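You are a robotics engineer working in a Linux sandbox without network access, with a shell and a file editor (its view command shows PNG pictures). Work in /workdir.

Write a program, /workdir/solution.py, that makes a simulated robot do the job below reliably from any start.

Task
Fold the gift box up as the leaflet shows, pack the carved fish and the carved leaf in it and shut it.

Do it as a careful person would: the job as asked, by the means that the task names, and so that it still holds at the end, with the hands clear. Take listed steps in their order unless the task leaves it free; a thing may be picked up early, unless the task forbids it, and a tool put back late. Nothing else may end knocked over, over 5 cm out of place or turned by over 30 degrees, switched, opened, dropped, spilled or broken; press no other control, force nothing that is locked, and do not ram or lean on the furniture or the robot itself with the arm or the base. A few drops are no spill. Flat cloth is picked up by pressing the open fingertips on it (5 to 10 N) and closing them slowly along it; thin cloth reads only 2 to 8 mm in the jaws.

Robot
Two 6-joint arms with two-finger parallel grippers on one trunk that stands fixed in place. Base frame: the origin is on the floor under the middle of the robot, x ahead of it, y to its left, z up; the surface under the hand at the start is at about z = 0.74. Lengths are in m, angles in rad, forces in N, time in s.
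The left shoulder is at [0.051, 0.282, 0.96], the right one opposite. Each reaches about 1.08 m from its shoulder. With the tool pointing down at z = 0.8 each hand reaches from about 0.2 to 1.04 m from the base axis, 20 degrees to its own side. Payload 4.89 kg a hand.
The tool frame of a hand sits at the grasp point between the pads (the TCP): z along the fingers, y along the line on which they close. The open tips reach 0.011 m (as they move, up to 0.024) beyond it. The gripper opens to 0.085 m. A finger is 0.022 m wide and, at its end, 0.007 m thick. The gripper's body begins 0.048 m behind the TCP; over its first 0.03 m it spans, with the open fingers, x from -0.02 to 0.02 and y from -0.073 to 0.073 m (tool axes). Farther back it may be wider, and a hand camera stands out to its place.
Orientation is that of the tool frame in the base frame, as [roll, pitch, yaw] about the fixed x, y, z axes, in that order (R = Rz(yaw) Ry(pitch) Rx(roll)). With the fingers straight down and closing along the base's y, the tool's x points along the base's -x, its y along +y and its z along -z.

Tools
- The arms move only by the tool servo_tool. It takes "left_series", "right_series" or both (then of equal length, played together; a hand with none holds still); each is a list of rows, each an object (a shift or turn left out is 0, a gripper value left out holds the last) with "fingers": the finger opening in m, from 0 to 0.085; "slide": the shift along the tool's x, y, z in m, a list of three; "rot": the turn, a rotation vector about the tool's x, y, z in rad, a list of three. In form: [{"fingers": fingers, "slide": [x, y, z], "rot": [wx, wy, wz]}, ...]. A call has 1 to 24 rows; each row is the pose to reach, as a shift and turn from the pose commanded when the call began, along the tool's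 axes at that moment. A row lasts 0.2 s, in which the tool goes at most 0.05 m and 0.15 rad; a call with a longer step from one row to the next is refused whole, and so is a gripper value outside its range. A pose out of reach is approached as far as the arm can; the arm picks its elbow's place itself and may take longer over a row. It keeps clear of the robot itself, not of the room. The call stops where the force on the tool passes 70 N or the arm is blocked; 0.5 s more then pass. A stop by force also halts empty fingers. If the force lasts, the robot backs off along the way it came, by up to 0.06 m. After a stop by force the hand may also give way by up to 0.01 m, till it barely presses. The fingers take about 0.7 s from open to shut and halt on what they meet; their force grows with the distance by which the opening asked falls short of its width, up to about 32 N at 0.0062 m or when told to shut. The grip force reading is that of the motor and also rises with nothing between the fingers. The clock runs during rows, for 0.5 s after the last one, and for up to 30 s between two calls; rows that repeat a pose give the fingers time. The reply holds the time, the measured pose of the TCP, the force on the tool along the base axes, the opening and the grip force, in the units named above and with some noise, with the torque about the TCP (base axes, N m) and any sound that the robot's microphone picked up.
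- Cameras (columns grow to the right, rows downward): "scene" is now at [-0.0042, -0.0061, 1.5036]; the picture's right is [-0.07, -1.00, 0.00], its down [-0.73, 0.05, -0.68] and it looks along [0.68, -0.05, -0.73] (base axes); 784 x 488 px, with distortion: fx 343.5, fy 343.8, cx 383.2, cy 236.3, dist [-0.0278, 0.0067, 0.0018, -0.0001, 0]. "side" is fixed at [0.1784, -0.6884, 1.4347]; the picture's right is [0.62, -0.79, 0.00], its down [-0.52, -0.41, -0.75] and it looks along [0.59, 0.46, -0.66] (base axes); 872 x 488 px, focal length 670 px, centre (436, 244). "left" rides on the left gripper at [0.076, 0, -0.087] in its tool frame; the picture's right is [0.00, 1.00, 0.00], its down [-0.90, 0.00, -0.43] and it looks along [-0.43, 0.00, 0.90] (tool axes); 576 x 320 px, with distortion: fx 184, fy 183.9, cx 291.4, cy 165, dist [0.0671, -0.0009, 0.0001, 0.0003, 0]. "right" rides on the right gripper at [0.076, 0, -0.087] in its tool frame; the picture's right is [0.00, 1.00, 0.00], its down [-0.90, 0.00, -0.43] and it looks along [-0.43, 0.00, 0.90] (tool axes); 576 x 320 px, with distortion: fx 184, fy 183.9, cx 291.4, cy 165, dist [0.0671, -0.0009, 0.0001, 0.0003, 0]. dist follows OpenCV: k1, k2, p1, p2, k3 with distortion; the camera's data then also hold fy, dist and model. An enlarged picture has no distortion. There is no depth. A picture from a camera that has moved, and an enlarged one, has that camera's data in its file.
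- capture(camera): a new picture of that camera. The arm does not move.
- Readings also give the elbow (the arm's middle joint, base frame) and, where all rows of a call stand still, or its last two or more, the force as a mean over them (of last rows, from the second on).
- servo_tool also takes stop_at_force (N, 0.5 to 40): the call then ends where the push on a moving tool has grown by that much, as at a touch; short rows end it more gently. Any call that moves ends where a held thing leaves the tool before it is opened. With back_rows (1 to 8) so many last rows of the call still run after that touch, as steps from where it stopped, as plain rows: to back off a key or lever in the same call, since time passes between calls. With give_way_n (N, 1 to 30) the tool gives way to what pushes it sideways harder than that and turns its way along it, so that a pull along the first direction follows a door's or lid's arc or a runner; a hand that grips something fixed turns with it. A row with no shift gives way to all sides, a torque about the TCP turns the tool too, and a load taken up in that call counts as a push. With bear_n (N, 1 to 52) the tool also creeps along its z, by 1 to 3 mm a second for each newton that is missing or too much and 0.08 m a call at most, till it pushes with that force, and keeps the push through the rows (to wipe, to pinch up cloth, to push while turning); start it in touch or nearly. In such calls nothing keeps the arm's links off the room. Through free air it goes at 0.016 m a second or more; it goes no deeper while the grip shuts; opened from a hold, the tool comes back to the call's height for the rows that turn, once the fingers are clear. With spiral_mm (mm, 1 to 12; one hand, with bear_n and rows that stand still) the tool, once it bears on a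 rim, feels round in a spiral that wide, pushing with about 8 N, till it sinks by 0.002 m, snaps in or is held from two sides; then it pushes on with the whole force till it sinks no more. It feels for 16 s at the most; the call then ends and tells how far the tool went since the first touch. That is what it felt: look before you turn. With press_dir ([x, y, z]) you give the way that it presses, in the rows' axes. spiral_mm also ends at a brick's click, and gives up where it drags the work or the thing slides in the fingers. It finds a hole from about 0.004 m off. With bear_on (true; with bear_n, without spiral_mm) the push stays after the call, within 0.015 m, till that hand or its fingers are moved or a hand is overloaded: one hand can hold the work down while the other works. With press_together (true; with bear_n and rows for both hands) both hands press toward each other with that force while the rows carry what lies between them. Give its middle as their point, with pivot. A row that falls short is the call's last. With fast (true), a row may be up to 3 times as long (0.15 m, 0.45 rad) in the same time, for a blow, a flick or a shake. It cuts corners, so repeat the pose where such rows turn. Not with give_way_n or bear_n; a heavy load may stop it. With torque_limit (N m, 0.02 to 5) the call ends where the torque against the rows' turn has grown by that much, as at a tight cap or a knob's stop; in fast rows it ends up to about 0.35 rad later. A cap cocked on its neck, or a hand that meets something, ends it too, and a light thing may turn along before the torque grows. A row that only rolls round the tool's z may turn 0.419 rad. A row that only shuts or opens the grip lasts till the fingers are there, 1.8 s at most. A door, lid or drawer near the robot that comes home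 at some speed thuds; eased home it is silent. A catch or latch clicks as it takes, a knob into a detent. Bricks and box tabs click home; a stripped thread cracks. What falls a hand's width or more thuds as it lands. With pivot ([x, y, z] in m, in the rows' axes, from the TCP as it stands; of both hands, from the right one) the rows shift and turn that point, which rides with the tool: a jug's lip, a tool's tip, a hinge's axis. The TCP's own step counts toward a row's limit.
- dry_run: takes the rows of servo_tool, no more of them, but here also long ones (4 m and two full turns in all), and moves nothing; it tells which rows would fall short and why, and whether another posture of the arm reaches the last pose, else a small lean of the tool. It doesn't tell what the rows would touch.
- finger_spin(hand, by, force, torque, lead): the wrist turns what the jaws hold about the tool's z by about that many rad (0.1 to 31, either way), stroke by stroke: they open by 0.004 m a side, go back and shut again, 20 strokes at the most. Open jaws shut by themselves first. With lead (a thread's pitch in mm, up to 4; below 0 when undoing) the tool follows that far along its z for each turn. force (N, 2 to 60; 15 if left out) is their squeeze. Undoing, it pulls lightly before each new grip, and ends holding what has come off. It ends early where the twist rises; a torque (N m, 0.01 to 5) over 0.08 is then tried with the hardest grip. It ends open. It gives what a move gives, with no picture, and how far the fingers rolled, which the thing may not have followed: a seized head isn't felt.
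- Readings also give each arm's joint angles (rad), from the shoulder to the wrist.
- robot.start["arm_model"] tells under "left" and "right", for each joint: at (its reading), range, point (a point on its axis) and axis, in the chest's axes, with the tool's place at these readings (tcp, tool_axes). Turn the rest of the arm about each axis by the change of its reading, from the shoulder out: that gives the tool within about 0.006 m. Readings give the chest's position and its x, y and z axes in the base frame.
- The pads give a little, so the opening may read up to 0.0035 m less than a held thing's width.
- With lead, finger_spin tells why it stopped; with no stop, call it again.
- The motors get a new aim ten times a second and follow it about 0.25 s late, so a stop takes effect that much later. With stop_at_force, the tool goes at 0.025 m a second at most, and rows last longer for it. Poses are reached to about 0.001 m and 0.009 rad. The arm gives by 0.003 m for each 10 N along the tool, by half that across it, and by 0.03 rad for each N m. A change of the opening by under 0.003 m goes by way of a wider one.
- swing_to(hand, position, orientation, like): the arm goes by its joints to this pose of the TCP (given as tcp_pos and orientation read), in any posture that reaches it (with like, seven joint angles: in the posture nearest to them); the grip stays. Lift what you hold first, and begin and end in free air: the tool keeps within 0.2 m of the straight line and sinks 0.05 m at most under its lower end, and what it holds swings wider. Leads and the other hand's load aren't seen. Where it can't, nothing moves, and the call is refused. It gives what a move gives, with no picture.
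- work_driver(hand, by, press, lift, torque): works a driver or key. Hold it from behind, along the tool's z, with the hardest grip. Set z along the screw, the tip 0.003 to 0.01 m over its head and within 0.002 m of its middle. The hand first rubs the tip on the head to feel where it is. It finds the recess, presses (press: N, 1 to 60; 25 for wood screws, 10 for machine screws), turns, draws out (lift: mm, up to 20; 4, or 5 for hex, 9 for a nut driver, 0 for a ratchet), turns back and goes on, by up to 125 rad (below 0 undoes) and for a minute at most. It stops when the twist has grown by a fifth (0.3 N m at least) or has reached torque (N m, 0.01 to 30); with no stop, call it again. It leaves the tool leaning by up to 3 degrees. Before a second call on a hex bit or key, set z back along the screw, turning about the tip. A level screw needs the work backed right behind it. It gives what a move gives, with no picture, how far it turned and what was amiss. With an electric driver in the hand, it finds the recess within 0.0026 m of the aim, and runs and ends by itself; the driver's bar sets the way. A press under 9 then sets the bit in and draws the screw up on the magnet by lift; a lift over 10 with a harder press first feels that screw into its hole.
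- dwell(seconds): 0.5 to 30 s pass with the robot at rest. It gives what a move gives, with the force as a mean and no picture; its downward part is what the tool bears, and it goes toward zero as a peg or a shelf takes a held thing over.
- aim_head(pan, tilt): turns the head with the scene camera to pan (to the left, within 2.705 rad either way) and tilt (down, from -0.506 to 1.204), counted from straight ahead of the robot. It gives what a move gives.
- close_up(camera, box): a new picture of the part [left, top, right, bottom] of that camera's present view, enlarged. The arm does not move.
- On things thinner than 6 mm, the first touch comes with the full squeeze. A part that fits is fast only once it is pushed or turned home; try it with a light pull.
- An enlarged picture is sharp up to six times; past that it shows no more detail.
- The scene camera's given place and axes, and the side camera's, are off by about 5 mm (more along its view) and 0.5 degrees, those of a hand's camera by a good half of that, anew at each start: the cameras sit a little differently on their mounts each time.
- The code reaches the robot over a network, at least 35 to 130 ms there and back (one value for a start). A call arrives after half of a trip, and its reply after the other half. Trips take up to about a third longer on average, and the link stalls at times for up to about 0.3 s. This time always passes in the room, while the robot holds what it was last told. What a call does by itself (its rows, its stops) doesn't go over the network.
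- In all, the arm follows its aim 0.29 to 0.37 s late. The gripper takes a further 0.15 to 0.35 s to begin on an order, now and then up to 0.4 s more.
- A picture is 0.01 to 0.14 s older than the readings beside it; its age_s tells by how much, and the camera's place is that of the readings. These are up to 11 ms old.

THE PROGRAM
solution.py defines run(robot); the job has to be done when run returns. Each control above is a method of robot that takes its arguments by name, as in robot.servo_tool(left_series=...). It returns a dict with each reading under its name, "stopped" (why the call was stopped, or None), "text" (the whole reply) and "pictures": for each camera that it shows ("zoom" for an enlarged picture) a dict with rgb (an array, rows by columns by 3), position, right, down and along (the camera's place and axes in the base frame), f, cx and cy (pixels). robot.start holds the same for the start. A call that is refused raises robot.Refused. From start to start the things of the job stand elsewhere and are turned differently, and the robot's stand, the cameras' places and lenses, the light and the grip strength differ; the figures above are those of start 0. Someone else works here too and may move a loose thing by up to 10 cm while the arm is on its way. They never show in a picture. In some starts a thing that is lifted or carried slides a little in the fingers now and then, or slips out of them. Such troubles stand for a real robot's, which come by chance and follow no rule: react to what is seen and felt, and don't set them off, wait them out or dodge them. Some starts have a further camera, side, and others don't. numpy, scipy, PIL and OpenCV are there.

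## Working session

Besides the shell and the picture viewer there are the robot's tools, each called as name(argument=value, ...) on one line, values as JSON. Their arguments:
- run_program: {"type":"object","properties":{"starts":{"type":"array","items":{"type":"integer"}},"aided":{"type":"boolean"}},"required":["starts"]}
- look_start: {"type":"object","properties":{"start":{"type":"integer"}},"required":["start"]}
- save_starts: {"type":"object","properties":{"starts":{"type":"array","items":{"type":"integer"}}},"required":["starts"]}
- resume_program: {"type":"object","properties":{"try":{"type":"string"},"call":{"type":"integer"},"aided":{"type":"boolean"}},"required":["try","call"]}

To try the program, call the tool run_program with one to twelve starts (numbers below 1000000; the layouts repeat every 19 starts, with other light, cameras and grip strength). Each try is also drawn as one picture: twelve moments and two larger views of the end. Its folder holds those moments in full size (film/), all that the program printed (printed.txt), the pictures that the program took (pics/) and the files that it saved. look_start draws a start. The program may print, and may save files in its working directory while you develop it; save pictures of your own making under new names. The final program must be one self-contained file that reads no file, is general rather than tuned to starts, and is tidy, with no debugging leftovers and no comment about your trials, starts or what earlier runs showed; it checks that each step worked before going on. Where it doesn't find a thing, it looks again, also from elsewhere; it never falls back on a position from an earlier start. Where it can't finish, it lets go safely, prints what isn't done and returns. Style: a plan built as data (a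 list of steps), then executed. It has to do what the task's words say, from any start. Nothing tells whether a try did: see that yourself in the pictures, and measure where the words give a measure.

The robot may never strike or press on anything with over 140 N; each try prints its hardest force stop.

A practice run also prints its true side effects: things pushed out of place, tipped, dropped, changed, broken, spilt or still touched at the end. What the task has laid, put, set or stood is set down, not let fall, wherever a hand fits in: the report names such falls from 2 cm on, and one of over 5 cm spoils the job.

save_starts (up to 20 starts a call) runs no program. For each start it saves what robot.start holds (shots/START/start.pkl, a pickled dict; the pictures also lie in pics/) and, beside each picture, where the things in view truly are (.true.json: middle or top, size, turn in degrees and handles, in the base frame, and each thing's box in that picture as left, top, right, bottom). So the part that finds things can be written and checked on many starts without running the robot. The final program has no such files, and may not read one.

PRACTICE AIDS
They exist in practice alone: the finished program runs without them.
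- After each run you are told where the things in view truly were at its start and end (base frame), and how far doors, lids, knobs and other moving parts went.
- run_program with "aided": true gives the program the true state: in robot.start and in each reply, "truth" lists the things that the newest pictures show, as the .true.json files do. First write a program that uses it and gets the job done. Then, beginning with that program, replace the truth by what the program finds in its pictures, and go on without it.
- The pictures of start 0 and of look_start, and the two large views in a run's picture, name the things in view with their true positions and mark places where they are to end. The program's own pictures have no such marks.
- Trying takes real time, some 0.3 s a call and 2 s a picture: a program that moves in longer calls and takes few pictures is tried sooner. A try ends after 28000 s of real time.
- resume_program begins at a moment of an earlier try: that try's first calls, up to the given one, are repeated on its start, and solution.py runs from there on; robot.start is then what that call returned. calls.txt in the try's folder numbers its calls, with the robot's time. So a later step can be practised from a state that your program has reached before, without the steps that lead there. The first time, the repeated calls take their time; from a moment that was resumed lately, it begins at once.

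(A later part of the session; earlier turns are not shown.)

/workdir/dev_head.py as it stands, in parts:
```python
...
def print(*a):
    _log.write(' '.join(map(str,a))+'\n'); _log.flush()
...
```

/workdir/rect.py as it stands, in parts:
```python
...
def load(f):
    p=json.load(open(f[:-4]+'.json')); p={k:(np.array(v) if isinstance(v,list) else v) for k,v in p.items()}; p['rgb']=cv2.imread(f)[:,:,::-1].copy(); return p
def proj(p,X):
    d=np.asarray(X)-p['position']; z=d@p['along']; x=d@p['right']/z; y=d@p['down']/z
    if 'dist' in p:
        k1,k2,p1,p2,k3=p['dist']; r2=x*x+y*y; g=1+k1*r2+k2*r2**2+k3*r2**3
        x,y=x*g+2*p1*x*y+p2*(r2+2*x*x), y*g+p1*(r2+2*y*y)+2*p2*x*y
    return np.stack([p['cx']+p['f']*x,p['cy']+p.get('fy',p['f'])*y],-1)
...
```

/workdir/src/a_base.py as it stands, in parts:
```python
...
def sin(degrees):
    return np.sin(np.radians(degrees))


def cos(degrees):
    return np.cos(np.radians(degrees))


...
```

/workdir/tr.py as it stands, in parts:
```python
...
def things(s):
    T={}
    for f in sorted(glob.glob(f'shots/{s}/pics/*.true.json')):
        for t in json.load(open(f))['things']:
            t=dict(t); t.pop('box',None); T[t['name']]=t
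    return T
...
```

```bash
cd /workdir && cat src/e_lid.py src/f_pack.py src/g_shut.py src/z_main.py
```

```text
# ---------------------------------------------------------------- the lid

LID, WING_X = 123.0, 82.3
UPRIGHT = WALL_Y + 8     # y of the lid while it is held upright


def on_back(radius, angle, behind=0.0):
    """(y, z) on the unbent back wall and lid when they are raised by angle."""
    return WALL_Y + radius * cos(angle) + behind * sin(angle), MID + radius * sin(angle) - behind * cos(angle)


def astride_front(job, hand, z, gap, tilt=0.0):
    """The jaws astride the front wall, the box tilted by that much about its front edge."""
    s, tip = SIGN[hand], turn(EX, tilt)
    point = (0, -68, tilt / 13) + tip @ (s * 40, 68 - 63.1, z)
    return job.box.pose(point, tip @ turn(EY, 35 * s) @ outward(hand), gap)


def grip_front(job, hand):
    arms = job.arms
    arms.move(hand, [astride_front(job, hand, z, 40) for z in (85, 60, 25)])
    arms.set_gap(hand, 0, settle=3)
    note(job, 'gripped', hand)
    if not 6 < arms.gap(hand) < 12.5:
        raise StepFailed("the front wall is not in the jaws")


def let_go(job, hand):
    job.arms.set_gap(hand, 40, settle=2)
    lift_off(job, hand)


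def at_wing(job, hand, x, y, z, gap, swing=0.0, pad=1, lean=45.0):
    """The leading corner of the rear pad (pad=1) or of the jaws' middle (0), x outside a wing's crease."""
    s = SIGN[hand]
    R = turn(EZ, -s * swing) @ turn(EY, lean * s) @ outward(hand)
    return job.box.pose((s * (WING_X + x), y, z), R, gap, (-PAD_HALF, -s * pad * gap / 2))


def raise_back(job, hand):
    """Tilt the box to get a finger under a wing, sweep the lid upright and hold it by its corner."""
    arms, holder = job.arms, OTHER[hand]
    arms.move(hand, [at_wing(job, hand, 52, 190, z, FULL_GAP, lean=30) for z in (100, 50)])
    arms.move(holder, [astride_front(job, holder, 25, 0, tilt) for tilt in (4, 9, 13)])
    arms.move(hand, [at_wing(job, hand, x, 190, z, FULL_GAP, lean=30) for x, z in ((42, 22), (22, 15))], step=10)
    arms.move(holder, [astride_front(job, holder, 24, 0, tilt) for tilt in (9, 4, -1)])
    arms.move(hand, [at_wing(job, hand, 22, *on_back(115, a, MID), np.interp(a, (55, 85), (85, 24)))
                     for a in span(26, 86, 6)], settle=1)
    note(job, 'upright', hand, (-11, 0), look=True)
    arms.move(hand, [at_wing(job, hand, x, UPRIGHT, z, 20, pad=0) for x, z in ((15, 135), (-20, 145))], step=15)
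    arms.move(hand, [at_wing(job, hand, -20, UPRIGHT, 145, 0, pad=0)], settle=3)
    note(job, 'pinched', hand, (-11, 0))
    assert arms.gap(hand) > 0.8
    let_go(job, holder)
    arms.press(hand, -EZ, 3)
    note(job, 'seated', hand, (-11, 0), look=True)


def fold_flap(job, hand):
    arms = job.arms

    def at(ahead, up, gap=0):
        return job.box.pose((0, UPRIGHT - ahead, MID + WALL + LID + up), outward(hand), gap)
    start = at(-20, 55)
    arms.move(hand, [arms.raised(hand, 130), start, at(-20, 28)])
    arms.move(hand, [at(*spot) for spot in ((0, 28), (12, 24), (22, 14), (27, 0), (27, -12))], step=7, settle=2)
    note(job, 'pushed', HANDS)
    arms.move(hand, [at(27, 0), at(27, 40)], step=15, settle=1)
    note(job, 'free', HANDS)


def pinched_wing(job, hand, angle, gap=0, radius=11):
    return at_wing(job, hand, radius * cos(angle), UPRIGHT - radius * sin(angle), 116, gap, angle, 0)


def reach_wing(job, hand):
    job.arms.move(hand, [at_wing(job, hand, 50, UPRIGHT, z, 30, pad=0) for z in (200, 150)])


def turn_wing(job, hand, angle=88):
    arms = job.arms
    arms.set_gap(hand, 30, settle=1)
    arms.move(hand, [pinched_wing(job, hand, 0, 30)], step=20)
    arms.move(hand, [pinched_wing(job, hand, 0)], settle=3)
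    note(job, 'pinched', HANDS, (-11, 0), look=True)
    assert arms.gap(hand) > 0.8
    arms.move(hand, [pinched_wing(job, hand, a) for a in span(8, angle, 8.25)], settle=2)
    note(job, 'turned', HANDS, (-11, 0))
    arms.move(hand, [pinched_wing(job, hand, a) for a in span(angle - 8, 47, 8.25)])


def leave_wing(job, hand):
    job.arms.set_gap(hand, 16, settle=1)
    job.arms.move(hand, [pinched_wing(job, hand, 47, 16, 55)], step=15)


# ---------------------------------------------------------------- packing

def pack(job, name, x):
    arms, hand = job.arms, "left"
    job.robot.capture(camera='scene')
    t = {t['name']: t for t in job.robot.truth}.get('carved ' + name) or {'fish': dict(centre=[.627, .278, 0], yaw=-104), 'leaf': dict(centre=[.709, .258, 0], yaw=-104)}[name]
    item = Frame((1000 * t['centre'][0], 1000 * t['centre'][1], 749), 180 + wrap(2 * t['yaw']) / 2)

    def over(frame, z, gap=68):
        return frame.pose((0, 0, z), pointing_down(0), 45)._replace(gap=gap)
    arms.move(hand, [over(item, 120)], settle=1)
    cv2.imwrite(f's{job.robot.n}_{name}.png', job.robot.close_up(camera='left', box=[144, 60, 432, 220])['pictures']['zoom']['rgb'][:, :, ::-1])
    arms.move(hand, [over(item, 25), over(item, 10), over(item, 3)], settle=1)
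    arms.move(hand, [over(item, 3, 0)], settle=3)
    note(job, 'gripped', hand)
    place = Frame(job.box.world((x, 4, 3)), job.box.yaw - 90 - 30)
    arms.move(hand, [over(item, 15, 0), over(item, 70, 0), over(place, 76, 0)], settle=8, carrying=True, step=30)
    note(job, 'carried', hand)
    cv2.imwrite(f's{job.robot.n}_{name}.png', job.robot.capture(camera='left')['pictures']['left']['rgb'][:, :, ::-1])
    arms.move(hand, [over(place, z, 0) for z in (40, 15, 8, 4, 2.5)], settle=2, carrying=True)
    note(job, 'down', hand)
    arms.move(hand, [over(place, 2.5, arms.gap(hand) + 9)], settle=2)
    lift_off(job, hand)
    note(job, 'placed', hand, pic=['side'] if name == 'leaf' else [])


# ---------------------------------------------------------------- shutting

def leaning(hand, lean=30.0):
    """Fingers closing along the box's x and leaning to the hand's side, the camera toward the robot."""
    return turn(EY, lean * SIGN[hand]) @ pointing_down(-90)


def on_lid(along, ajar, above=MID):
    """(y, z) on the lid, along from its hinge, when it is ajar by that angle."""
    return WALL_Y - along * cos(ajar) + above * sin(ajar), MID + WALL + along * sin(ajar) + above * cos(ajar)


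def at_rim(job, hand, y, z, pitch=22.0):
    """The lowest rear corner of the shut fingers over the front wall, across from the other hand."""
    s = SIGN[hand]
    return job.box.pose((-s * 36, y, z), turn(EX, pitch) @ leaning(hand), 0, (-PAD_HALF, -s * PAD_THICK))


def at_lid(job, hand, y, z, pitch=0.0, x=50.0, lean=17.0, toe=0.0, gap=58.0):
    """The lowest front corner of the inner fingertip."""
    s = SIGN[hand]
    R = turn(EX, pitch) @ turn(EZ, -s * toe) @ leaning(hand, lean)
    return job.box.pose((s * x, y, z), R, gap, (PAD_HALF, s * gap / 2))


def astride_lid(job, hand, ajar, squeeze=0.0):
    """The end of the inner fingertip on the lid's front edge, where the lid cannot push the box away."""
    y, z = on_lid(LID + 0.5, ajar)
    folded, slope = np.clip(squeeze / 0.6, 0, 1), 56 - ajar
    return at_lid(job, hand, y - 11 * cos(slope), z - 11 * sin(slope), 14 - 8 * folded + 0.8 * slope,
                  53.5 - 25 * squeeze, 31 + 4 * folded, 3 * folded)


def press_rim(job, hand):
    arms = job.arms
    arms.move(hand, [at_rim(job, hand, -54, z) for z in (120, 60)])
    arms.move(hand, [at_rim(job, hand, -54, 42)], step=5, settle=2)
    note(job, 'rim', hand, (-11, 7), look=True)


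def lower_lid(job, hand):
    arms = job.arms
    arms.move(hand, [at_lid(job, hand, 222, z) for z in (200, 80)])
    edge = [on_back(WALL + LID, a, MID) for a in span(35, 88, 6)]
    arms.move(hand, [at_lid(job, hand, y, z - 20) for y, z in edge]
              + [at_lid(job, hand, *on_lid(104 + 12 * k, 85 - 29 * k), -20 * k) for k in span(0, 1, 0.2)], settle=2)
    note(job, '56', hand, (11, 29))
    arms.move(hand, [at_lid(job, hand, *on_lid(LID + 12, 54), -20)], step=5, settle=4)
    note(job, 'over', hand, (11, 29))
    arms.move(hand, [astride_lid(job, hand, 56)], step=8, settle=6)
    note(job, 'on top', hand, (11, 29))
    push = arms.force(hand) @ job.box.R
    assert push[2] > push[1]


def tuck_wings(job, hand):
    arms = job.arms
    start = astride_lid(job, hand, 56)
    arms.move(hand, [at_rim(job, hand, -60, 56), at_rim(job, hand, -80, 90), at_rim(job, hand, -80, 190),
                     start._replace(p=start.p + 70 * EZ), start._replace(p=start.p + 15 * EZ), start], settle=1)
    note(job, 'both', HANDS, look=True)
    arms.move_both({h: [astride_lid(job, h, 56, k) for k in span(0.1, 1, 0.1)] for h in HANDS}, settle=2)
    note(job, 'squeezed', HANDS)
    arms.move_both({h: [astride_lid(job, h, a, 1) for a in span(53, 42, 3)] for h in HANDS}, settle=2)
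    note(job, '42', HANDS)
    assert arms.force('left')[2] + arms.force('right')[2] < 9
    arms.move_both({h: [astride_lid(job, h, a, 1) for a in span(39, 24, 3)] for h in HANDS}, settle=2)
    note(job, '24', HANDS)
    arms.move_both({h: [arms.aim[h]._replace(p=arms.aim[h].p + job.box.R @ (SIGN[h] * x, 0, z)) for x, z in ((7, 0), (14, 1), (30, 20), (70, 70))] for h in HANDS}, settle=1)
    note(job, 'free', HANDS)


def tuck_flap(job, hand):
    arms, closer = job.arms, OTHER[hand]
    job.box = box = job.box.shifted((0, 12, 0))

    def backing(ajar, behind=0.0, up=0.0):
        """The rear fingertip behind the back wall, the front one on the lid."""
        pitch = -ajar - 8
        return box.pose((0, WALL_Y + 2 + behind, 36 + up), turn(EX, pitch) @ outward(closer), FULL_GAP, (0, -SIGN[closer] * FULL_GAP / 2))

    def tucking(y, z=57):
        return box.pose((0, y, z), turn(EX, 15) @ pointing_down(-90), 0, (-PAD_HALF, 0))
    arms.move(hand, [tucking(-110, 130), tucking(-110)])
    arms.move(closer, [backing(28, 20, 70), backing(28, 20), backing(27)], settle=1)
    note(job, 'backed', HANDS, look=True)
    arms.move(hand, [tucking(-51)], step=6, settle=2)
    note(job, 'tucked', HANDS, pic=['side'])
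    arms.move(closer, [backing(a) for a in span(24, 11, 2.5)], settle=2)
    note(job, '11', HANDS)
    arms.move(hand, [tucking(-78), tucking(-100, 100)])
    arms.move(closer, [backing(a) for a in span(9, -2, 2.5)], settle=2)
    note(job, 'shut', HANDS)
    arms.move(closer, [backing(4, 5, 5), backing(4, 10, 70)], settle=2)
    note(job, 'free', HANDS)
    arms.reply = job.robot.dwell(seconds=10)
    note(job, 'dwell', look=True)


class Job:
    def __init__(self, robot):
        self.robot = robot
        self.arms = Arms(robot)
        self.box = None


def test_cage(job):
    arms, b = job.arms, job.box
    def both(fs, x, z): return {h: [f.pose((SIGN[h] * x, 25, z), outward(h), 50, (-PAD_HALF, 0)) for f in fs] for h in HANDS}
    f = Frame(b.origin + (0, -60, 0), b.yaw)
    arms.move('right', [b.pose((0, 0, z), outward('right'), 85) for z in (70, 8, 3, -2, -2)] + [f.pose((0, 0, z), outward('right'), 85) for z in (-2, -2, 50)], step=25)
    true_box(job); b = job.box
    arms.move_both(both([b], 140, 70)); arms.move_both(both([b], 140, 8)); arms.move_both(both([b], 140, 0.6), step=4); 
    arms.move_both(both([b], 130.3, 0.6), step=3, settle=2); note(job, 'caged', HANDS, (-11, 0))
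    goal = Frame((616, -70, 740), -90)
    fs = [Frame(b.origin + k * (goal.origin - b.origin), b.yaw + k * (goal.yaw - b.yaw)) for k in span(0, 1, 0.15)]
    arms.move_both(both(fs, 130.3, 0.6), settle=2); job.box = goal; note(job, 'moved', HANDS, (-11, 0))
    arms.move_both({h: both([goal], 138, 0.6)[h] + both([goal], 138, 70)[h] for h in HANDS}, step=20)


PLAN = [
    ("find", true_box, ()),
    ("drag", test_cage, ()),
    ("find", true_box, ()),
    ("hold", hold_floor, ("left",)),
    ("right side", raise_side, ("right",)),
    ("hold", hold_floor, ("right",)),
    ("lift", lift_off, ("left",)),
    ("find", true_box, ()),
    ("left side", raise_side, ("left",)),
    ("left back ear", fold_ear, ("left", 1, 0)),
    ("left front ear", fold_ear, ("left", -1, 19)),
    ("hold", hold_floor, ("left", 40, 0)),
    ("lift", lift_off, ("right",)),
    ("right back ear", fold_ear, ("right", 1, 0)),
    ("right front ear", fold_ear, ("right", -1, 19)),
    ("find", true_box, ()),
    ("lift", lift_off, ("left",)),
    ("hold", hold_floor, ("left", 0, 32, 0, 35)),
    ("crease", crease_front, ()),
    ("front", raise_front, ()),
    ("roll", roll_front, ()),
    ("seat", hold_rim, ("right", 30, 15)),
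    ("lift", lift_off, ("left",)),
    ("lift", lift_off, ("right",)),
    ("away", lambda job: job.arms.move('right', [job.box.pose((130, 0, 100), outward('right'))]), ()),
    ("away", lambda job: job.arms.move('left', [job.box.pose((-130, 100, 110), turn(EY, -30) @ outward('left'))]), ()),
    ("grip", grip_front, ("right",)),
    ("back", raise_back, ("left",)),
    ("flap", fold_flap, ("right",)),
    ("reach", reach_wing, ("right",)),
    ("right wing", turn_wing, ("right",)),
    ("left wing", turn_wing, ("left",)),
    ("leave", leave_wing, ("left",)),
    ("away", lambda job: job.arms.move('left', [job.box.pose((-100, -40, 130), turn(EY, -35) @ outward('left'), 40)]), ()),
    ("grip", grip_front, ("left",)),
    ("leave", leave_wing, ("right",)),
    ("let go", let_go, ("left",)),
    ("away", lambda job: job.arms.move('right', [job.box.pose((150, 120, 200), leaning('right'))]), ()),
    ("fish", pack, ("fish", 37)),
    ("leaf", pack, ("leaf", -37)),
    ("rim", press_rim, ("left",)),
    ("lower", lower_lid, ("right",)),
    ("wings", tuck_wings, ("left",)),
    ("tuck", tuck_flap, ("left",)),
]
```

```bash
cd /workdir && cat kin.py reach.py rect.py tr.py mont.py; ls shots/0 shots/0/pics; cat shots/0/pics/*scene*.true.json | head -c 3000; echo; python3 - <<'E'
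import pickle
s=pickle.load(open('shots/0/start.pkl','rb'))
print(list(s.keys()))
for k,v in s['pictures'].items(): print(k,{a:(b if a!='rgb' else b.shape) for a,b in v.items()})
E
```

```text
"""offline UR kinematics: ik(hand,p,R)->(reach margin mm, joints deg, link points)"""
import numpy as np
def ik(hand,p,R):
    s=1 if hand=='left' else -1
    B=np.array([60,420*s,960.]); z=R[:,2]; W=p-242*z; d=W-B; r=np.hypot(d[0],d[1])
    az=np.arctan2(d[1],d[0])+s*np.arcsin(min(1,134/r)); e=np.array([np.cos(az),np.sin(az),0]); n=np.array([-e[1],e[0],0])
    a5=np.cross(z,n); q5=np.degrees(np.arccos(np.clip(z@n*-s,-1,1))); a5/=np.linalg.norm(a5)
    P=W-100*a5; u,v=(P-B)@e,P[2]-960; L=np.hypot(u,v)
    q3=np.arccos(np.clip((L*L-425**2-392**2)/(2*425*392),-1,1)); el=np.arctan2(v,u)+np.arctan2(392*np.sin(q3),425+392*np.cos(q3))
    E=B+425*(np.cos(el)*e+np.array([0,0,np.sin(el)]))
    q6=np.degrees(np.arctan2(np.cross(-a5,R[:,0])@z,-a5@R[:,0]))
    return 817-L,np.degrees(q3),q5,q6,[E-s*7*n,P+s*127*n,P,W,p-100*z]
if __name__=='__main__':
    import pickle
    from scipy.spatial.transform import Rotation as Ro
    d=pickle.load(open('shots/0/start.pkl','rb'))
    for h in('left','right'): print(ik(h,1000*np.array(d[h+'_tcp_pos']),Ro.from_euler('xyz',d[h+'_orientation']).as_matrix())[:4],np.degrees(d[h+'_joint angles']).round(1),d[h+'_elbow'])
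import glob,sys,numpy as np,re
from kin import ik
src=''.join(open(f).read() for f in sorted(glob.glob('bak/src_032/*.py')))
src=re.sub(r'assert .*','pass',src); src=re.sub(r'raise StepFailed.*','pass',src)
exec('note=lambda *a,**k:0\ntrue_box=lambda j:0\n'+src)
class A(Arms):
    def __init__(s): s.aim={h:Pose(np.array([500,-SIGN[h]*200,900.]),turn(EZ,-90)@outward(h),0) for h in HANDS}; s.log=[]; s.heard=''
    def _play(s,rows,**o): s.log+=rows; s.aim.update(rows[-1])
    def force(s,h): return np.zeros(3)
    def gap(s,h): return 9
    def press(s,*a): pass
class J: pass
for x in (521,571,621):
  for y in (-100,-170,-240,-300):
    j=J(); j.arms=A(); j.box=Frame((x,y,740),-90); j.robot=type('R',(),{'dwell':lambda s,**k:0})(); out=[]
    for i,(n,f,a) in enumerate(PLAN):
        if f in(test_cage,pack): continue
        j.arms.log=[]; f(j,*a)
        for h in HANDS:
            r=np.array([ik(h,row[h].p,row[h].R)[:4] for row in j.arms.log if h in row])
            if len(r) and (r[:,0].min()<15 or abs(r[:,3]).max()>165 or r[:,2].min()<22 or r[:,2].max()>158): out.append(f"{i}{n}/{h[0]}:{r[:,0].min():.0f},q5 {r[:,2].min():.0f}-{r[:,2].max():.0f},q6 {abs(r[:,3]).max():.0f}")
    print(x,y,out)
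import numpy as np, cv2, json
def load(f):
    p=json.load(open(f[:-4]+'.json')); p={k:(np.array(v) if isinstance(v,list) else v) for k,v in p.items()}; p['rgb']=cv2.imread(f)[:,:,::-1].copy(); return p
def proj(p,X):
    d=np.asarray(X)-p['position']; z=d@p['along']; x=d@p['right']/z; y=d@p['down']/z
    if 'dist' in p:
        k1,k2,p1,p2,k3=p['dist']; r2=x*x+y*y; g=1+k1*r2+k2*r2**2+k3*r2**3
        x,y=x*g+2*p1*x*y+p2*(r2+2*x*x), y*g+p1*(r2+2*y*y)+2*p2*x*y
    return np.stack([p['cx']+p['f']*x,p['cy']+p.get('fy',p['f'])*y],-1)
def rect(p,c,yaw,xr,yr,res,z=0.743):
    xs=np.arange(xr[0],xr[1],res); ys=np.arange(yr[1],yr[0],-res); X,Y=np.meshgrid(xs,ys)
    W=np.stack([c[0]+np.cos(yaw)*X-np.sin(yaw)*Y,c[1]+np.sin(yaw)*X+np.cos(yaw)*Y,np.full_like(X,z)],-1)
    uv=(proj(p,W)-0.5).astype(np.float32)
    return cv2.remap(p['rgb'],uv[...,0],uv[...,1],cv2.INTER_CUBIC)
import json,glob,pickle
def things(s):
    T={}
    for f in sorted(glob.glob(f'shots/{s}/pics/*.true.json')):
        for t in json.load(open(f))['things']:
            t=dict(t); t.pop('box',None); T[t['name']]=t
    return T
if __name__=='__main__':
    for n,t in sorted(things(0).items()): print(t)
    for s in range(19):
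        T=things(s); d=pickle.load(open(f'shots/{s}/start.pkl','rb'))
        print('---',s,list(d['pictures']),d['left_tcp_pos'],d['right_tcp_pos'],d['chest position'],d['head pan, tilt'])
        for n,t in sorted(T.items()):
            if n.startswith('gift box ') and n!='gift box inside' and n!='gift box lid':continue
            print('  ',n,t.get('centre',t.get('top')),t.get('size'),t.get('yaw'),t.get('foot_top_z'))
import sys
from PIL import Image, ImageDraw
def mont(files,out,cols=2,w=784):
    ims=[Image.open(f).convert('RGB') for f in files]
    ims=[i.resize((w,int(i.height*w/i.width)),Image.LANCZOS) for i in ims]
    h=max(i.height for i in ims); rows=(len(ims)+cols-1)//cols
    M=Image.new('RGB',(cols*w,rows*h))
    for k,i in enumerate(ims):
        d=ImageDraw.Draw(i); t=files[k].split('/')[-1][:-4]; d.rectangle((0,0,6*len(t)+4,12),fill='black'); d.text((2,0),t,fill='yellow')
        M.paste(i,((k%cols)*w,(k//cols)*h))
    M.save(out)
if __name__=='__main__':
    mont(sys.argv[4:],sys.argv[1],int(sys.argv[2]),int(sys.argv[3]))
shots/0:
pics
start.pkl

shots/0/pics:
000_left.json
000_left.png
000_left.true.json
000_right.json
000_right.png
000_right.true.json
000_scene.json
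000_scene.png
000_scene.true.json
000_side.json
000_side.png
000_side.true.json
{"time_s": 0.0, "things": [{"name": "gift box", "centre": [0.763, -0.146, 0.741], "size": [0.173, 0.133, 0.003], "yaw": 99.0, "tilt": 0, "foot_top_z": [0.74, 0.743], "box": [380, 204, 445, 242]}, {"name": "carved fish", "centre": [0.705, 0.243, 0.758], "size": [0.11, 0.041, 0.019], "yaw": -173.0, "tilt": 0, "foot_top_z": [0.749, 0.768], "box": [275, 224, 290, 255]}, {"name": "gift box inside", "top": [0.761, -0.146, 0.743], "size": [0.146, 0.096], "yaw": 99.0}, {"name": "carved leaf", "centre": [0.717, 0.16, 0.758], "size": [0.109, 0.05, 0.018], "yaw": -173.0, "tilt": 0, "foot_top_z": [0.749, 0.767], "box": [303, 221, 321, 250]}, {"name": "gift box left back ear", "centre": [0.692, -0.267, 0.741], "handles": [[0.672, -0.261, 0.741]], "moves": "turns", "axis": [-0.15, 0.99, 0.0], "pivot": [0.717, -0.264, 0.741], "now": 0.0, "shut_open": [90.0, 0.0], "box": [445, 229, 462, 244]}, {"name": "gift box left lid wing", "centre": [0.604, -0.271, 0.741], "handles": [[0.596, -0.284, 0.741]], "moves": "turns", "axis": [-0.99, -0.15, 0.0], "pivot": [0.604, -0.254, 0.741], "now": 0.0, "shut_open": [90.0, 0.0], "box": [450, 245, 474, 274]}, {"name": "gift box left side", "centre": [0.78, -0.254, 0.741], "moves": "turns", "axis": [-0.99, -0.15, 0.0], "pivot": [0.776, -0.231, 0.741], "now": 0.0, "shut_open": [90.0, 0.0], "box": [432, 202, 458, 232]}, {"name": "gift box back wall", "centre": [0.675, -0.16, 0.741], "moves": "turns", "axis": [-0.15, 0.99, 0.0], "pivot": [0.697, -0.156, 0.741], "now": -0.0, "shut_open": [90.0, 0.0], "box": [390, 232, 451, 253]}, {"name": "gift box lid", "centre": [0.592, -0.173, 0.741], "moves": "turns", "axis": [-0.15, 0.99, 0.0], "pivot": [0.653, -0.163, 0.741], "now": -0.0, "shut_open":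 [90.0, 0.0], "box": [395, 243, 465, 288]}, {"name": "gift box left front ear", "centre": [0.87, -0.24, 0.741], "handles": [[0.891, -0.227, 0.741]], "moves": "turns", "axis": [0.15, -0.99, 0.0], "pivot": [0.842, -0.245, 0.741], "now": -0.0, "shut_open": [90.0, 0.0], "box": [427, 192, 443, 205]}, {"name": "order board", "centre": [0.71, 0.201, 0.744], "size": [0.16, 0.17, 0.009], "yaw": -173.0, "tilt": 0, "foot_top_z": [0.74, 0.749], "box": [268, 217, 329, 266]}, {"name": "gift box lid flap", "centre": [0.513, -0.185, 0.741], "handles": [[0.503, -0.187, 0.741]], "moves": "turns", "axis": [-0.15, 0.99, 0.0], "pivot": [0.531, -0.182, 0.741], "now": 0.0, "shut_open": [90.0, 0.0], "box": [408, 276, 464, 299]}, {"name": "duster", "centre": [0.636, 0.449, 0.758], "corners": [[0.51, 0.388, 0.741], [0.738, 0.393, 0.753], [0.713, 0.52, 0.741], [0.55, 0.54, 0.754]], "top_z": 0.801, "own_corners": [[0.697, 0.512, 0.741], [0.738, 0.393, 0.753], [0.51, 0.388, 0.741], [0.594, 0.556, 0.741]], "lies_open": 0.34, "box": [161, 233, 236, 303]}, {"name": "gift box front wall", "centre": [0.851, -0.132, 0.741], "moves": "turns", "axis": [0.15, -0.99, 0.0], "pivot": [0.829, -0.136, 0.741], "now": -0.0, "shut_open": [90.0, 0.0], "box": [376, 195, 431, 212]}, {"name": "gif
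['stopped', 'text', 't', 'left_tcp_pos', 'left_orientation', 'left_wrist_force', 'left_ft_torque', 'left_finger_gap', 'left_finger_force', 'left_joint angles', 'left_elbow', 'right_tcp_pos', 'right_orientation', 'right_wrist_force', 'right_ft_torque', 'right_finger_gap', 'right_finger_force', 'right_joint angles', 'right_elbow', 'chest position', 'chest axes', 'head pan, tilt', 'pictures', 'arm_model']
scene {'position': array([-0.0042, -0.0061,  1.5036]), 'right': array([-0.074 , -0.9973,  0.    ]), 'down': array([-0.7298,  0.0541, -0.6815]), 'along': array([ 0.6796, -0.0504, -0.7319]), 'f': 343.5, 'cx': 383.2, 'cy': 236.3, 'fy': 343.8, 'dist': array([-0.0278,  0.0067,  0.0018, -0.0001,  0.    ]), 'model': 'radial', 'age_s': 0.047, 'rgb': (488, 784, 3)}
right {'position': array([ 0.618 , -0.3276,  1.0731]), 'right': array([ 0.e+00,  1.e+00, -2.e-04]), 'down': array([0.9028, 0.    , 0.4302]), 'along': array([ 4.302e-01, -1.000e-04, -9.028e-01]), 'f': 184.0, 'cx': 291.4, 'cy': 165.0, 'fy': 183.9, 'dist': array([ 0.0671, -0.0009,  0.0001,  0.0003,  0.    ]), 'model': 'radial', 'age_s': 0.037, 'rgb': (320, 576, 3)}
left {'position': array([0.4788, 0.2511, 1.1098]), 'right': array([-1.e-04,  1.e+00, -3.e-04]), 'down': array([9.027e-01, 3.000e-04, 4.302e-01]), 'along': array([ 4.302e-01, -3.000e-04, -9.027e-01]), 'f': 184.0, 'cx': 291.4, 'cy': 165.0, 'fy': 183.9, 'dist': array([ 0.0671, -0.0009,  0.0001,  0.0003,  0.    ]), 'model': 'radial', 'age_s': 0.023, 'rgb': (320, 576, 3)}
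side {'position': array([ 0.1784, -0.6884,  1.4347]), 'right': array([ 0.6162, -0.7876,  0.    ]), 'down': array([-0.5235, -0.4097, -0.7471]), 'along': array([ 0.5883,  0.4604, -0.6648]), 'f': 670.4, 'cx': 436.0, 'cy': 244.0, 'age_s': 0.029, 'rgb': (488, 872, 3)}
```

```bash
cd /workdir && python3 mont.py pics/a.png 3 640 $(for i in 0 1 2 4 6 11 12 13 17; do ls shots/$i/pics/*scene.png; done)
```

```text
(no output)
```

View /workdir/pics/a.png

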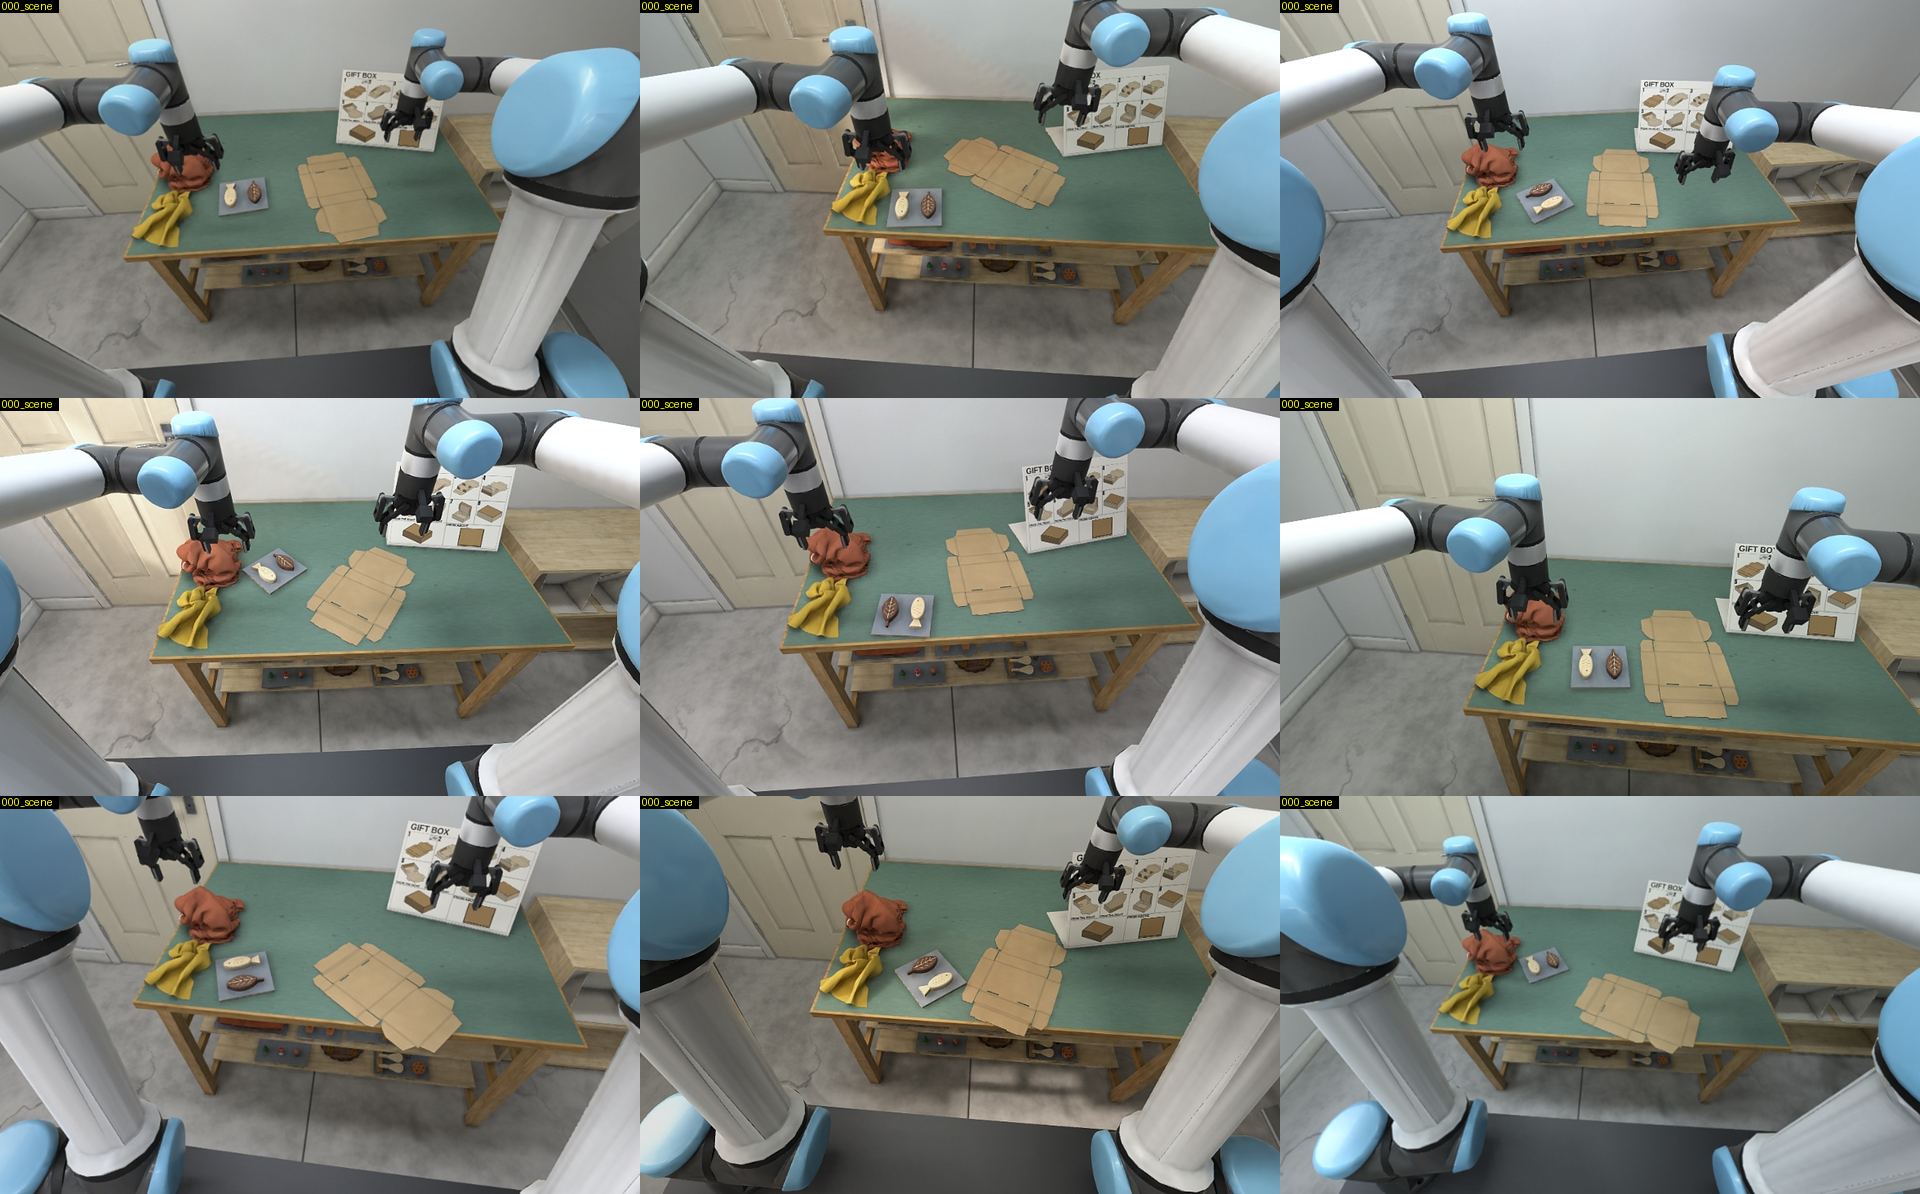

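```bash
cd /workdir && python3 - <<'E'
from tr import things
import pickle,numpy as np
for s in range(19):
    T=things(s); d=pickle.load(open(f'shots/{s}/start.pkl','rb'))
    n=[k for k in T if not k.startswith('gift box')]
    if s==0: print(n,[T[k] for k in n if 'leaflet' in k])
    L=[T[k] for k in T if 'leaflet' in k]
    b=T['order board']
    print(s,'leaflet',[(l['centre'],l.get('yaw')) for l in L],'board',b['centre'][:2],b['yaw'],'L',d['left_tcp_pos'],'R',d['right_tcp_pos'],d['head pan, tilt'],d['pictures']['scene']['f'],d['pictures']['left']['f'],d['chest position'][2])
E
ls runs/003_start13/pics runs/032_start18 runs/032_start18/pics | head -120
```

```text
['carved fish', 'carved leaf', 'order board', 'duster'] []
0 leaflet [] board [0.71, 0.201] -173.0 L [0.5555, 0.2518, 1.0236] R [0.6936, -0.3271, 0.9871] [-0.075, 0.82] 343.5 184.0 0.9601
1 leaflet [] board [0.636, 0.172] -175.0 L [0.5203, 0.2087, 1.0285] R [0.6591, -0.2188, 1.0747] [0.061, 0.813] 378.2 184.0 0.9599
2 leaflet [] board [0.712, 0.115] -63.0 L [0.6056, 0.1779, 1.073] R [0.5253, -0.342, 0.9852] [-0.093, 0.796] 338.3 184.0 0.96
3 leaflet [] board [0.649, 0.093] 151.0 L [0.5341, 0.17, 1.0681] R [0.575, -0.3684, 1.0463] [-0.094, 0.867] 400.1 184.0 0.9601
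4 leaflet [] board [0.776, 0.109] -138.0 L [0.5725, 0.1906, 1.0189] R [0.5595, -0.231, 1.0686] [-0.04, 0.838] 371.0 184.0 0.9601
runs/003_start13/pics:
000_left.json
000_left.png
000_right.json
000_right.png
000_scene.json
000_scene.png
000_side.json
000_side.png
002_right.json
002_right.png
003_zoom.json
003_zoom.png
005_right.json
005_right.png
006_zoom.json
006_zoom.png
009_right.json
009_right.png
010_zoom.json
010_zoom.png
012_left.json
012_left.png
013_zoom.json
013_zoom.png
016_zoom.json
016_zoom.png
018_zoom.json
018_zoom.png
021_zoom.json
021_zoom.png
022_zoom.json
022_zoom.png
024_zoom.json
024_zoom.png

runs/032_start18:
calls.txt
film
film.png
log.txt
pics
printed.txt
s132_fish.png
s136_fish.png
s142_leaf.png
s146_leaf.png
s152_side_placed.png
s171_side_tucked.png
s179_side_end.png
solution.py
state39.pkl
state40.pkl
state41.pkl
state42.pkl
state43.pkl
state44.pkl

runs/032_start18/pics:
174_scene.json
174_scene.png
176_zoom.json
176_zoom.png
181_left.json
181_left.png
185_scene.json
185_scene.png
187_zoom.json
187_zoom.png
191_left.json
191_left.png
196_side.json
196_side.png
197_zoom.json
197_zoom.png
198_scene.json
198_scene.png
201_scene.json
201_scene.png
207_scene.json
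207_scene.png
214_scene.json
214_scene.png
216_zoom.json
216_zoom.png
217_scene.json
217_scene.png
224_scene.json
224_scene.png
225_zoom.json
225_zoom.png
226_scene.json
226_scene.pngTraceback (most recent call last):
  File "<stdin>", line 8, in <module>
KeyError: 'order board'
```

```bash
cd /workdir && cat > col.py <<'E'
from tr import things
from rect import *
import numpy as np
np.set_printoptions(precision=2,suppress=True,linewidth=200)
def at(p,X):
    uv=proj(p,np.array(X)); H,W=p['rgb'].shape[:2]
    u,v=int(uv[0]),int(uv[1])
    if not(2<u<W-2 and 2<v<H-2): return '      -      '
    c=p['rgb'][v-1:v+2,u-1:u+2].reshape(-1,3).mean(0)+4
    return '%3d %4.0f %4.0f'%(c[1],100*np.log(c[0]/c[1]),100*np.log(c[2]/c[1]))
def loc(t,x,y,z):
    a=np.radians(t['yaw']); c=t['centre']; return [c[0]+np.cos(a)*x-np.sin(a)*y,c[1]+np.sin(a)*x+np.cos(a)*y,z]
print('card | table | board | fish | leaf')
for s in range(19):
    T=things(s)
    for cam in ('scene','left'):
        p=load(f'shots/{s}/pics/000_{cam}.png'); b=T['gift box']
        o=[at(p,loc(b,0,0,.743)),at(p,loc(b,.16,0,.74))]
        if 'order board' in T and 'carved fish' in T and 'carved leaf' in T: o+=[at(p,loc(T['order board'],0.06,0,.749)),at(p,loc(T['carved fish'],0.01,0,.766)),at(p,loc(T['carved leaf'],0,0.012,.764))]
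        print(s,cam[:2],' | '.join(o))
E
python3 col.py; python3 -c "
import json,cv2
for f in ['runs/032_start18/pics/176_zoom','runs/032_start18/pics/197_zoom','runs/003_start13/pics/003_zoom','runs/003_start13/pics/016_zoom','runs/003_start13/pics/022_zoom']: print(json.load(open(f+'.json')),cv2.imread(f+'.png').shape)"; cat runs/003_start13/calls.txt | cut -c1-200 | grep close_up
```

```text
card | table | board | fish | leaf
0 sc 148   14  -30 | 126  -21  -11 | 132   -5    3 | 198    9  -21 | 103   21  -22
0 le 153   15  -29 | 129  -21  -12 | 140   -5    3 | 206    9  -21 | 110   22  -21
1 sc 149   14  -30 | 107  -19  -14 | 145   -5    2 | 219    7  -21 |  95   24  -23
1 le 157   17  -34 |  21    6   -6 | 149   -2   -1 | 212   10  -24 |  99   31  -25
2 sc 176   13  -25 | 140  -23   -8 | 159   -5    5 | 221    8  -19 | 119   21  -18
2 le 163   15  -26 | 129  -23  -10 | 154   -5    5 | 211    8  -19 |  94   28  -21
3 sc 127   20  -35 |  96  -16  -16 | 117    1   -0 | 176   14  -26 |  92   27  -24
3 le 147   19  -33 | 111  -17  -15 | 135   -1    1 | 206   12  -23 |  92   31  -23
4 sc 175   13  -24 | 140  -23   -8 | 159   -6    6 | 239    2  -13 | 122   18  -18
4 le 187   18  -28 |       -       | 186   -1    2 | 256    1  -16 | 149   20  -21
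5 sc 149   10  -23 | 112  -28   -5
5 le 138   13  -25 | 105  -26   -8
6 sc 167   15  -27 | 130  -21   -9 | 159   -6    4 | 218    9  -19 |  98   28  -18
6 le 194   17  -29 | 151  -20  -12 | 178   -2    3 | 252    2  -21 | 137   23  -18
7 sc 184   15  -22 | 139  -22   -7 | 177   -4    8 | 252    2  -12 | 119   24  -12
7 le 191    8  -21 |       -       | 179  -11   10 | 243    0  -12 | 161   10  -10
8 sc 180    7  -28 | 144  -30  -11 | 157  -11    3 | 235    0  -19 | 140   11  -18
8 le 190    9  -26 | 155  -28  -10 | 180  -11    5 | 246    2  -17 | 136   17  -19
9 sc 153   17  -33 | 119  -19  -15 | 142   -3    0 | 206   10  -23 |  98   24  -24
9 le 177   16  -30 | 139  -20  -12 | 169   -4    3 | 234    8  -21 | 113   26  -21
10 sc 180   15  -30 | 136  -22  -14 | 150   -4    2 | 215    9  -23 |  93   26  -24
10 le 182   16  -28 | 140  -22  -13 | 163   -3    3 | 216   10  -22 |  99   30  -22
11 sc 162   12  -29 | 127  -25  -10 | 141   -9    5 | 214    6  -20 |  98   24  -22
11 le 165   17  -30 | 129  -20  -13 | 152   -3    2 | 227    9  -21 | 126   24  -21
12 sc 168   14  -26 | 145  -23   -8 | 147   -6    7 | 202    9  -18 |  69   25  -14
12 le 183   13  -29 | 155  -23  -12 | 162   -6    2 | 214    8  -22 | 128   19  -18
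13 sc 149   19  -34 | 124  -20  -14
13 le 165   17  -32 |       -      
14 sc 159   13  -24 | 125  -25   -7 | 123   -6    8 | 186    7  -17 |  76   26  -18
14 le 187   13  -27 | 143  -24  -10 | 151   -6    5 | 232    8  -18 | 124   20  -14
15 sc 171   12  -27 | 133  -25  -11 | 160   -7    4 | 233    2  -15 | 136   13  -17
15 le 193   12  -28 | 148  -25  -12 |  54   -1   -9 | 243    2  -17 | 151   12  -19
16 sc 130   21  -35 | 104  -19  -13 | 123   -7   -3 | 179   13  -24 |  89   32  -26
16 le 154   23  -34 | 115  -15  -14 | 146    2   -0 | 214   15  -25 | 108   37  -25
17 sc 162   10  -26 | 116   17  -43 | 130   -9    7 | 195    5  -19 | 101   18  -18
17 le       -       |       -       | 146  -12    7 | 191    3  -19 |  40   -1   -5
18 sc 198   11  -25 | 156  -25   -8 | 163   -8    6 | 244    3  -17 | 122   13   -9
18 le 206   17  -30 | 163  -19  -13 | 171   -3    0 | 230    8  -23 | 120   27  -24
{'position': [0.6076, 0.2047, 0.9773], 'right': [-0.9703, 0.2418, 0.0019], 'down': [0.219, 0.8753, 0.4312], 'along': [0.1026, 0.4189, -0.9022], 'f': 373.4, 'cx': 294.3, 'cy': 208.9, 'age_s': 0.046} (320, 576, 3)
{'position': [0.6911, -0.9428, 1.4281], 'right': [0.9919, -0.1273, 0.0], 'down': [-0.0747, -0.5821, -0.8096], 'along': [0.1031, 0.8031, -0.5869], 'f': 2480.8, 'cx': 843.9, 'cy': 177.1, 'age_s': 0.029} (488, 872, 3)
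{'position': [0.5042, -0.1159, 0.9924], 'right': [0.3403, 0.9403, -0.0005], 'down': [0.9404, -0.3403, 0.0022], 'along': [0.0019, -0.0013, -1.0], 'f': 403.0, 'cx': 286.9, 'cy': 158.5, 'age_s': 0.044} (320, 576, 3)
{'position': [0.6185, 0.3299, 0.9993], 'right': [1.0, 0.0073, 0.0006], 'down': [-0.0006, 0.0031, 1.0], 'along': [0.0073, -1.0, 0.003], 'f': 925.5, 'cx': 291.4, 'cy': 182.1, 'age_s': 0.019} (320, 576, 3)
{'position': [0.6184, 0.3298, 0.9993], 'right': [1.0, 0.0073, 0.0006], 'down': [-0.0006, 0.0031, 1.0], 'along': [0.0073, -1.0, 0.003], 'f': 436.4, 'cx': 289.4, 'cy': 113.5, 'age_s': 0.019} (320, 576, 3)
3 2.3 s close_up
6 3.9 s close_up
9 5.6 s close_up
12 9.2 s close_up
14 13.4 s close_up
16 16.0 s close_up
18 18.6 s close_up
19 18.6 s close_up
21 21.8 s close_up
```

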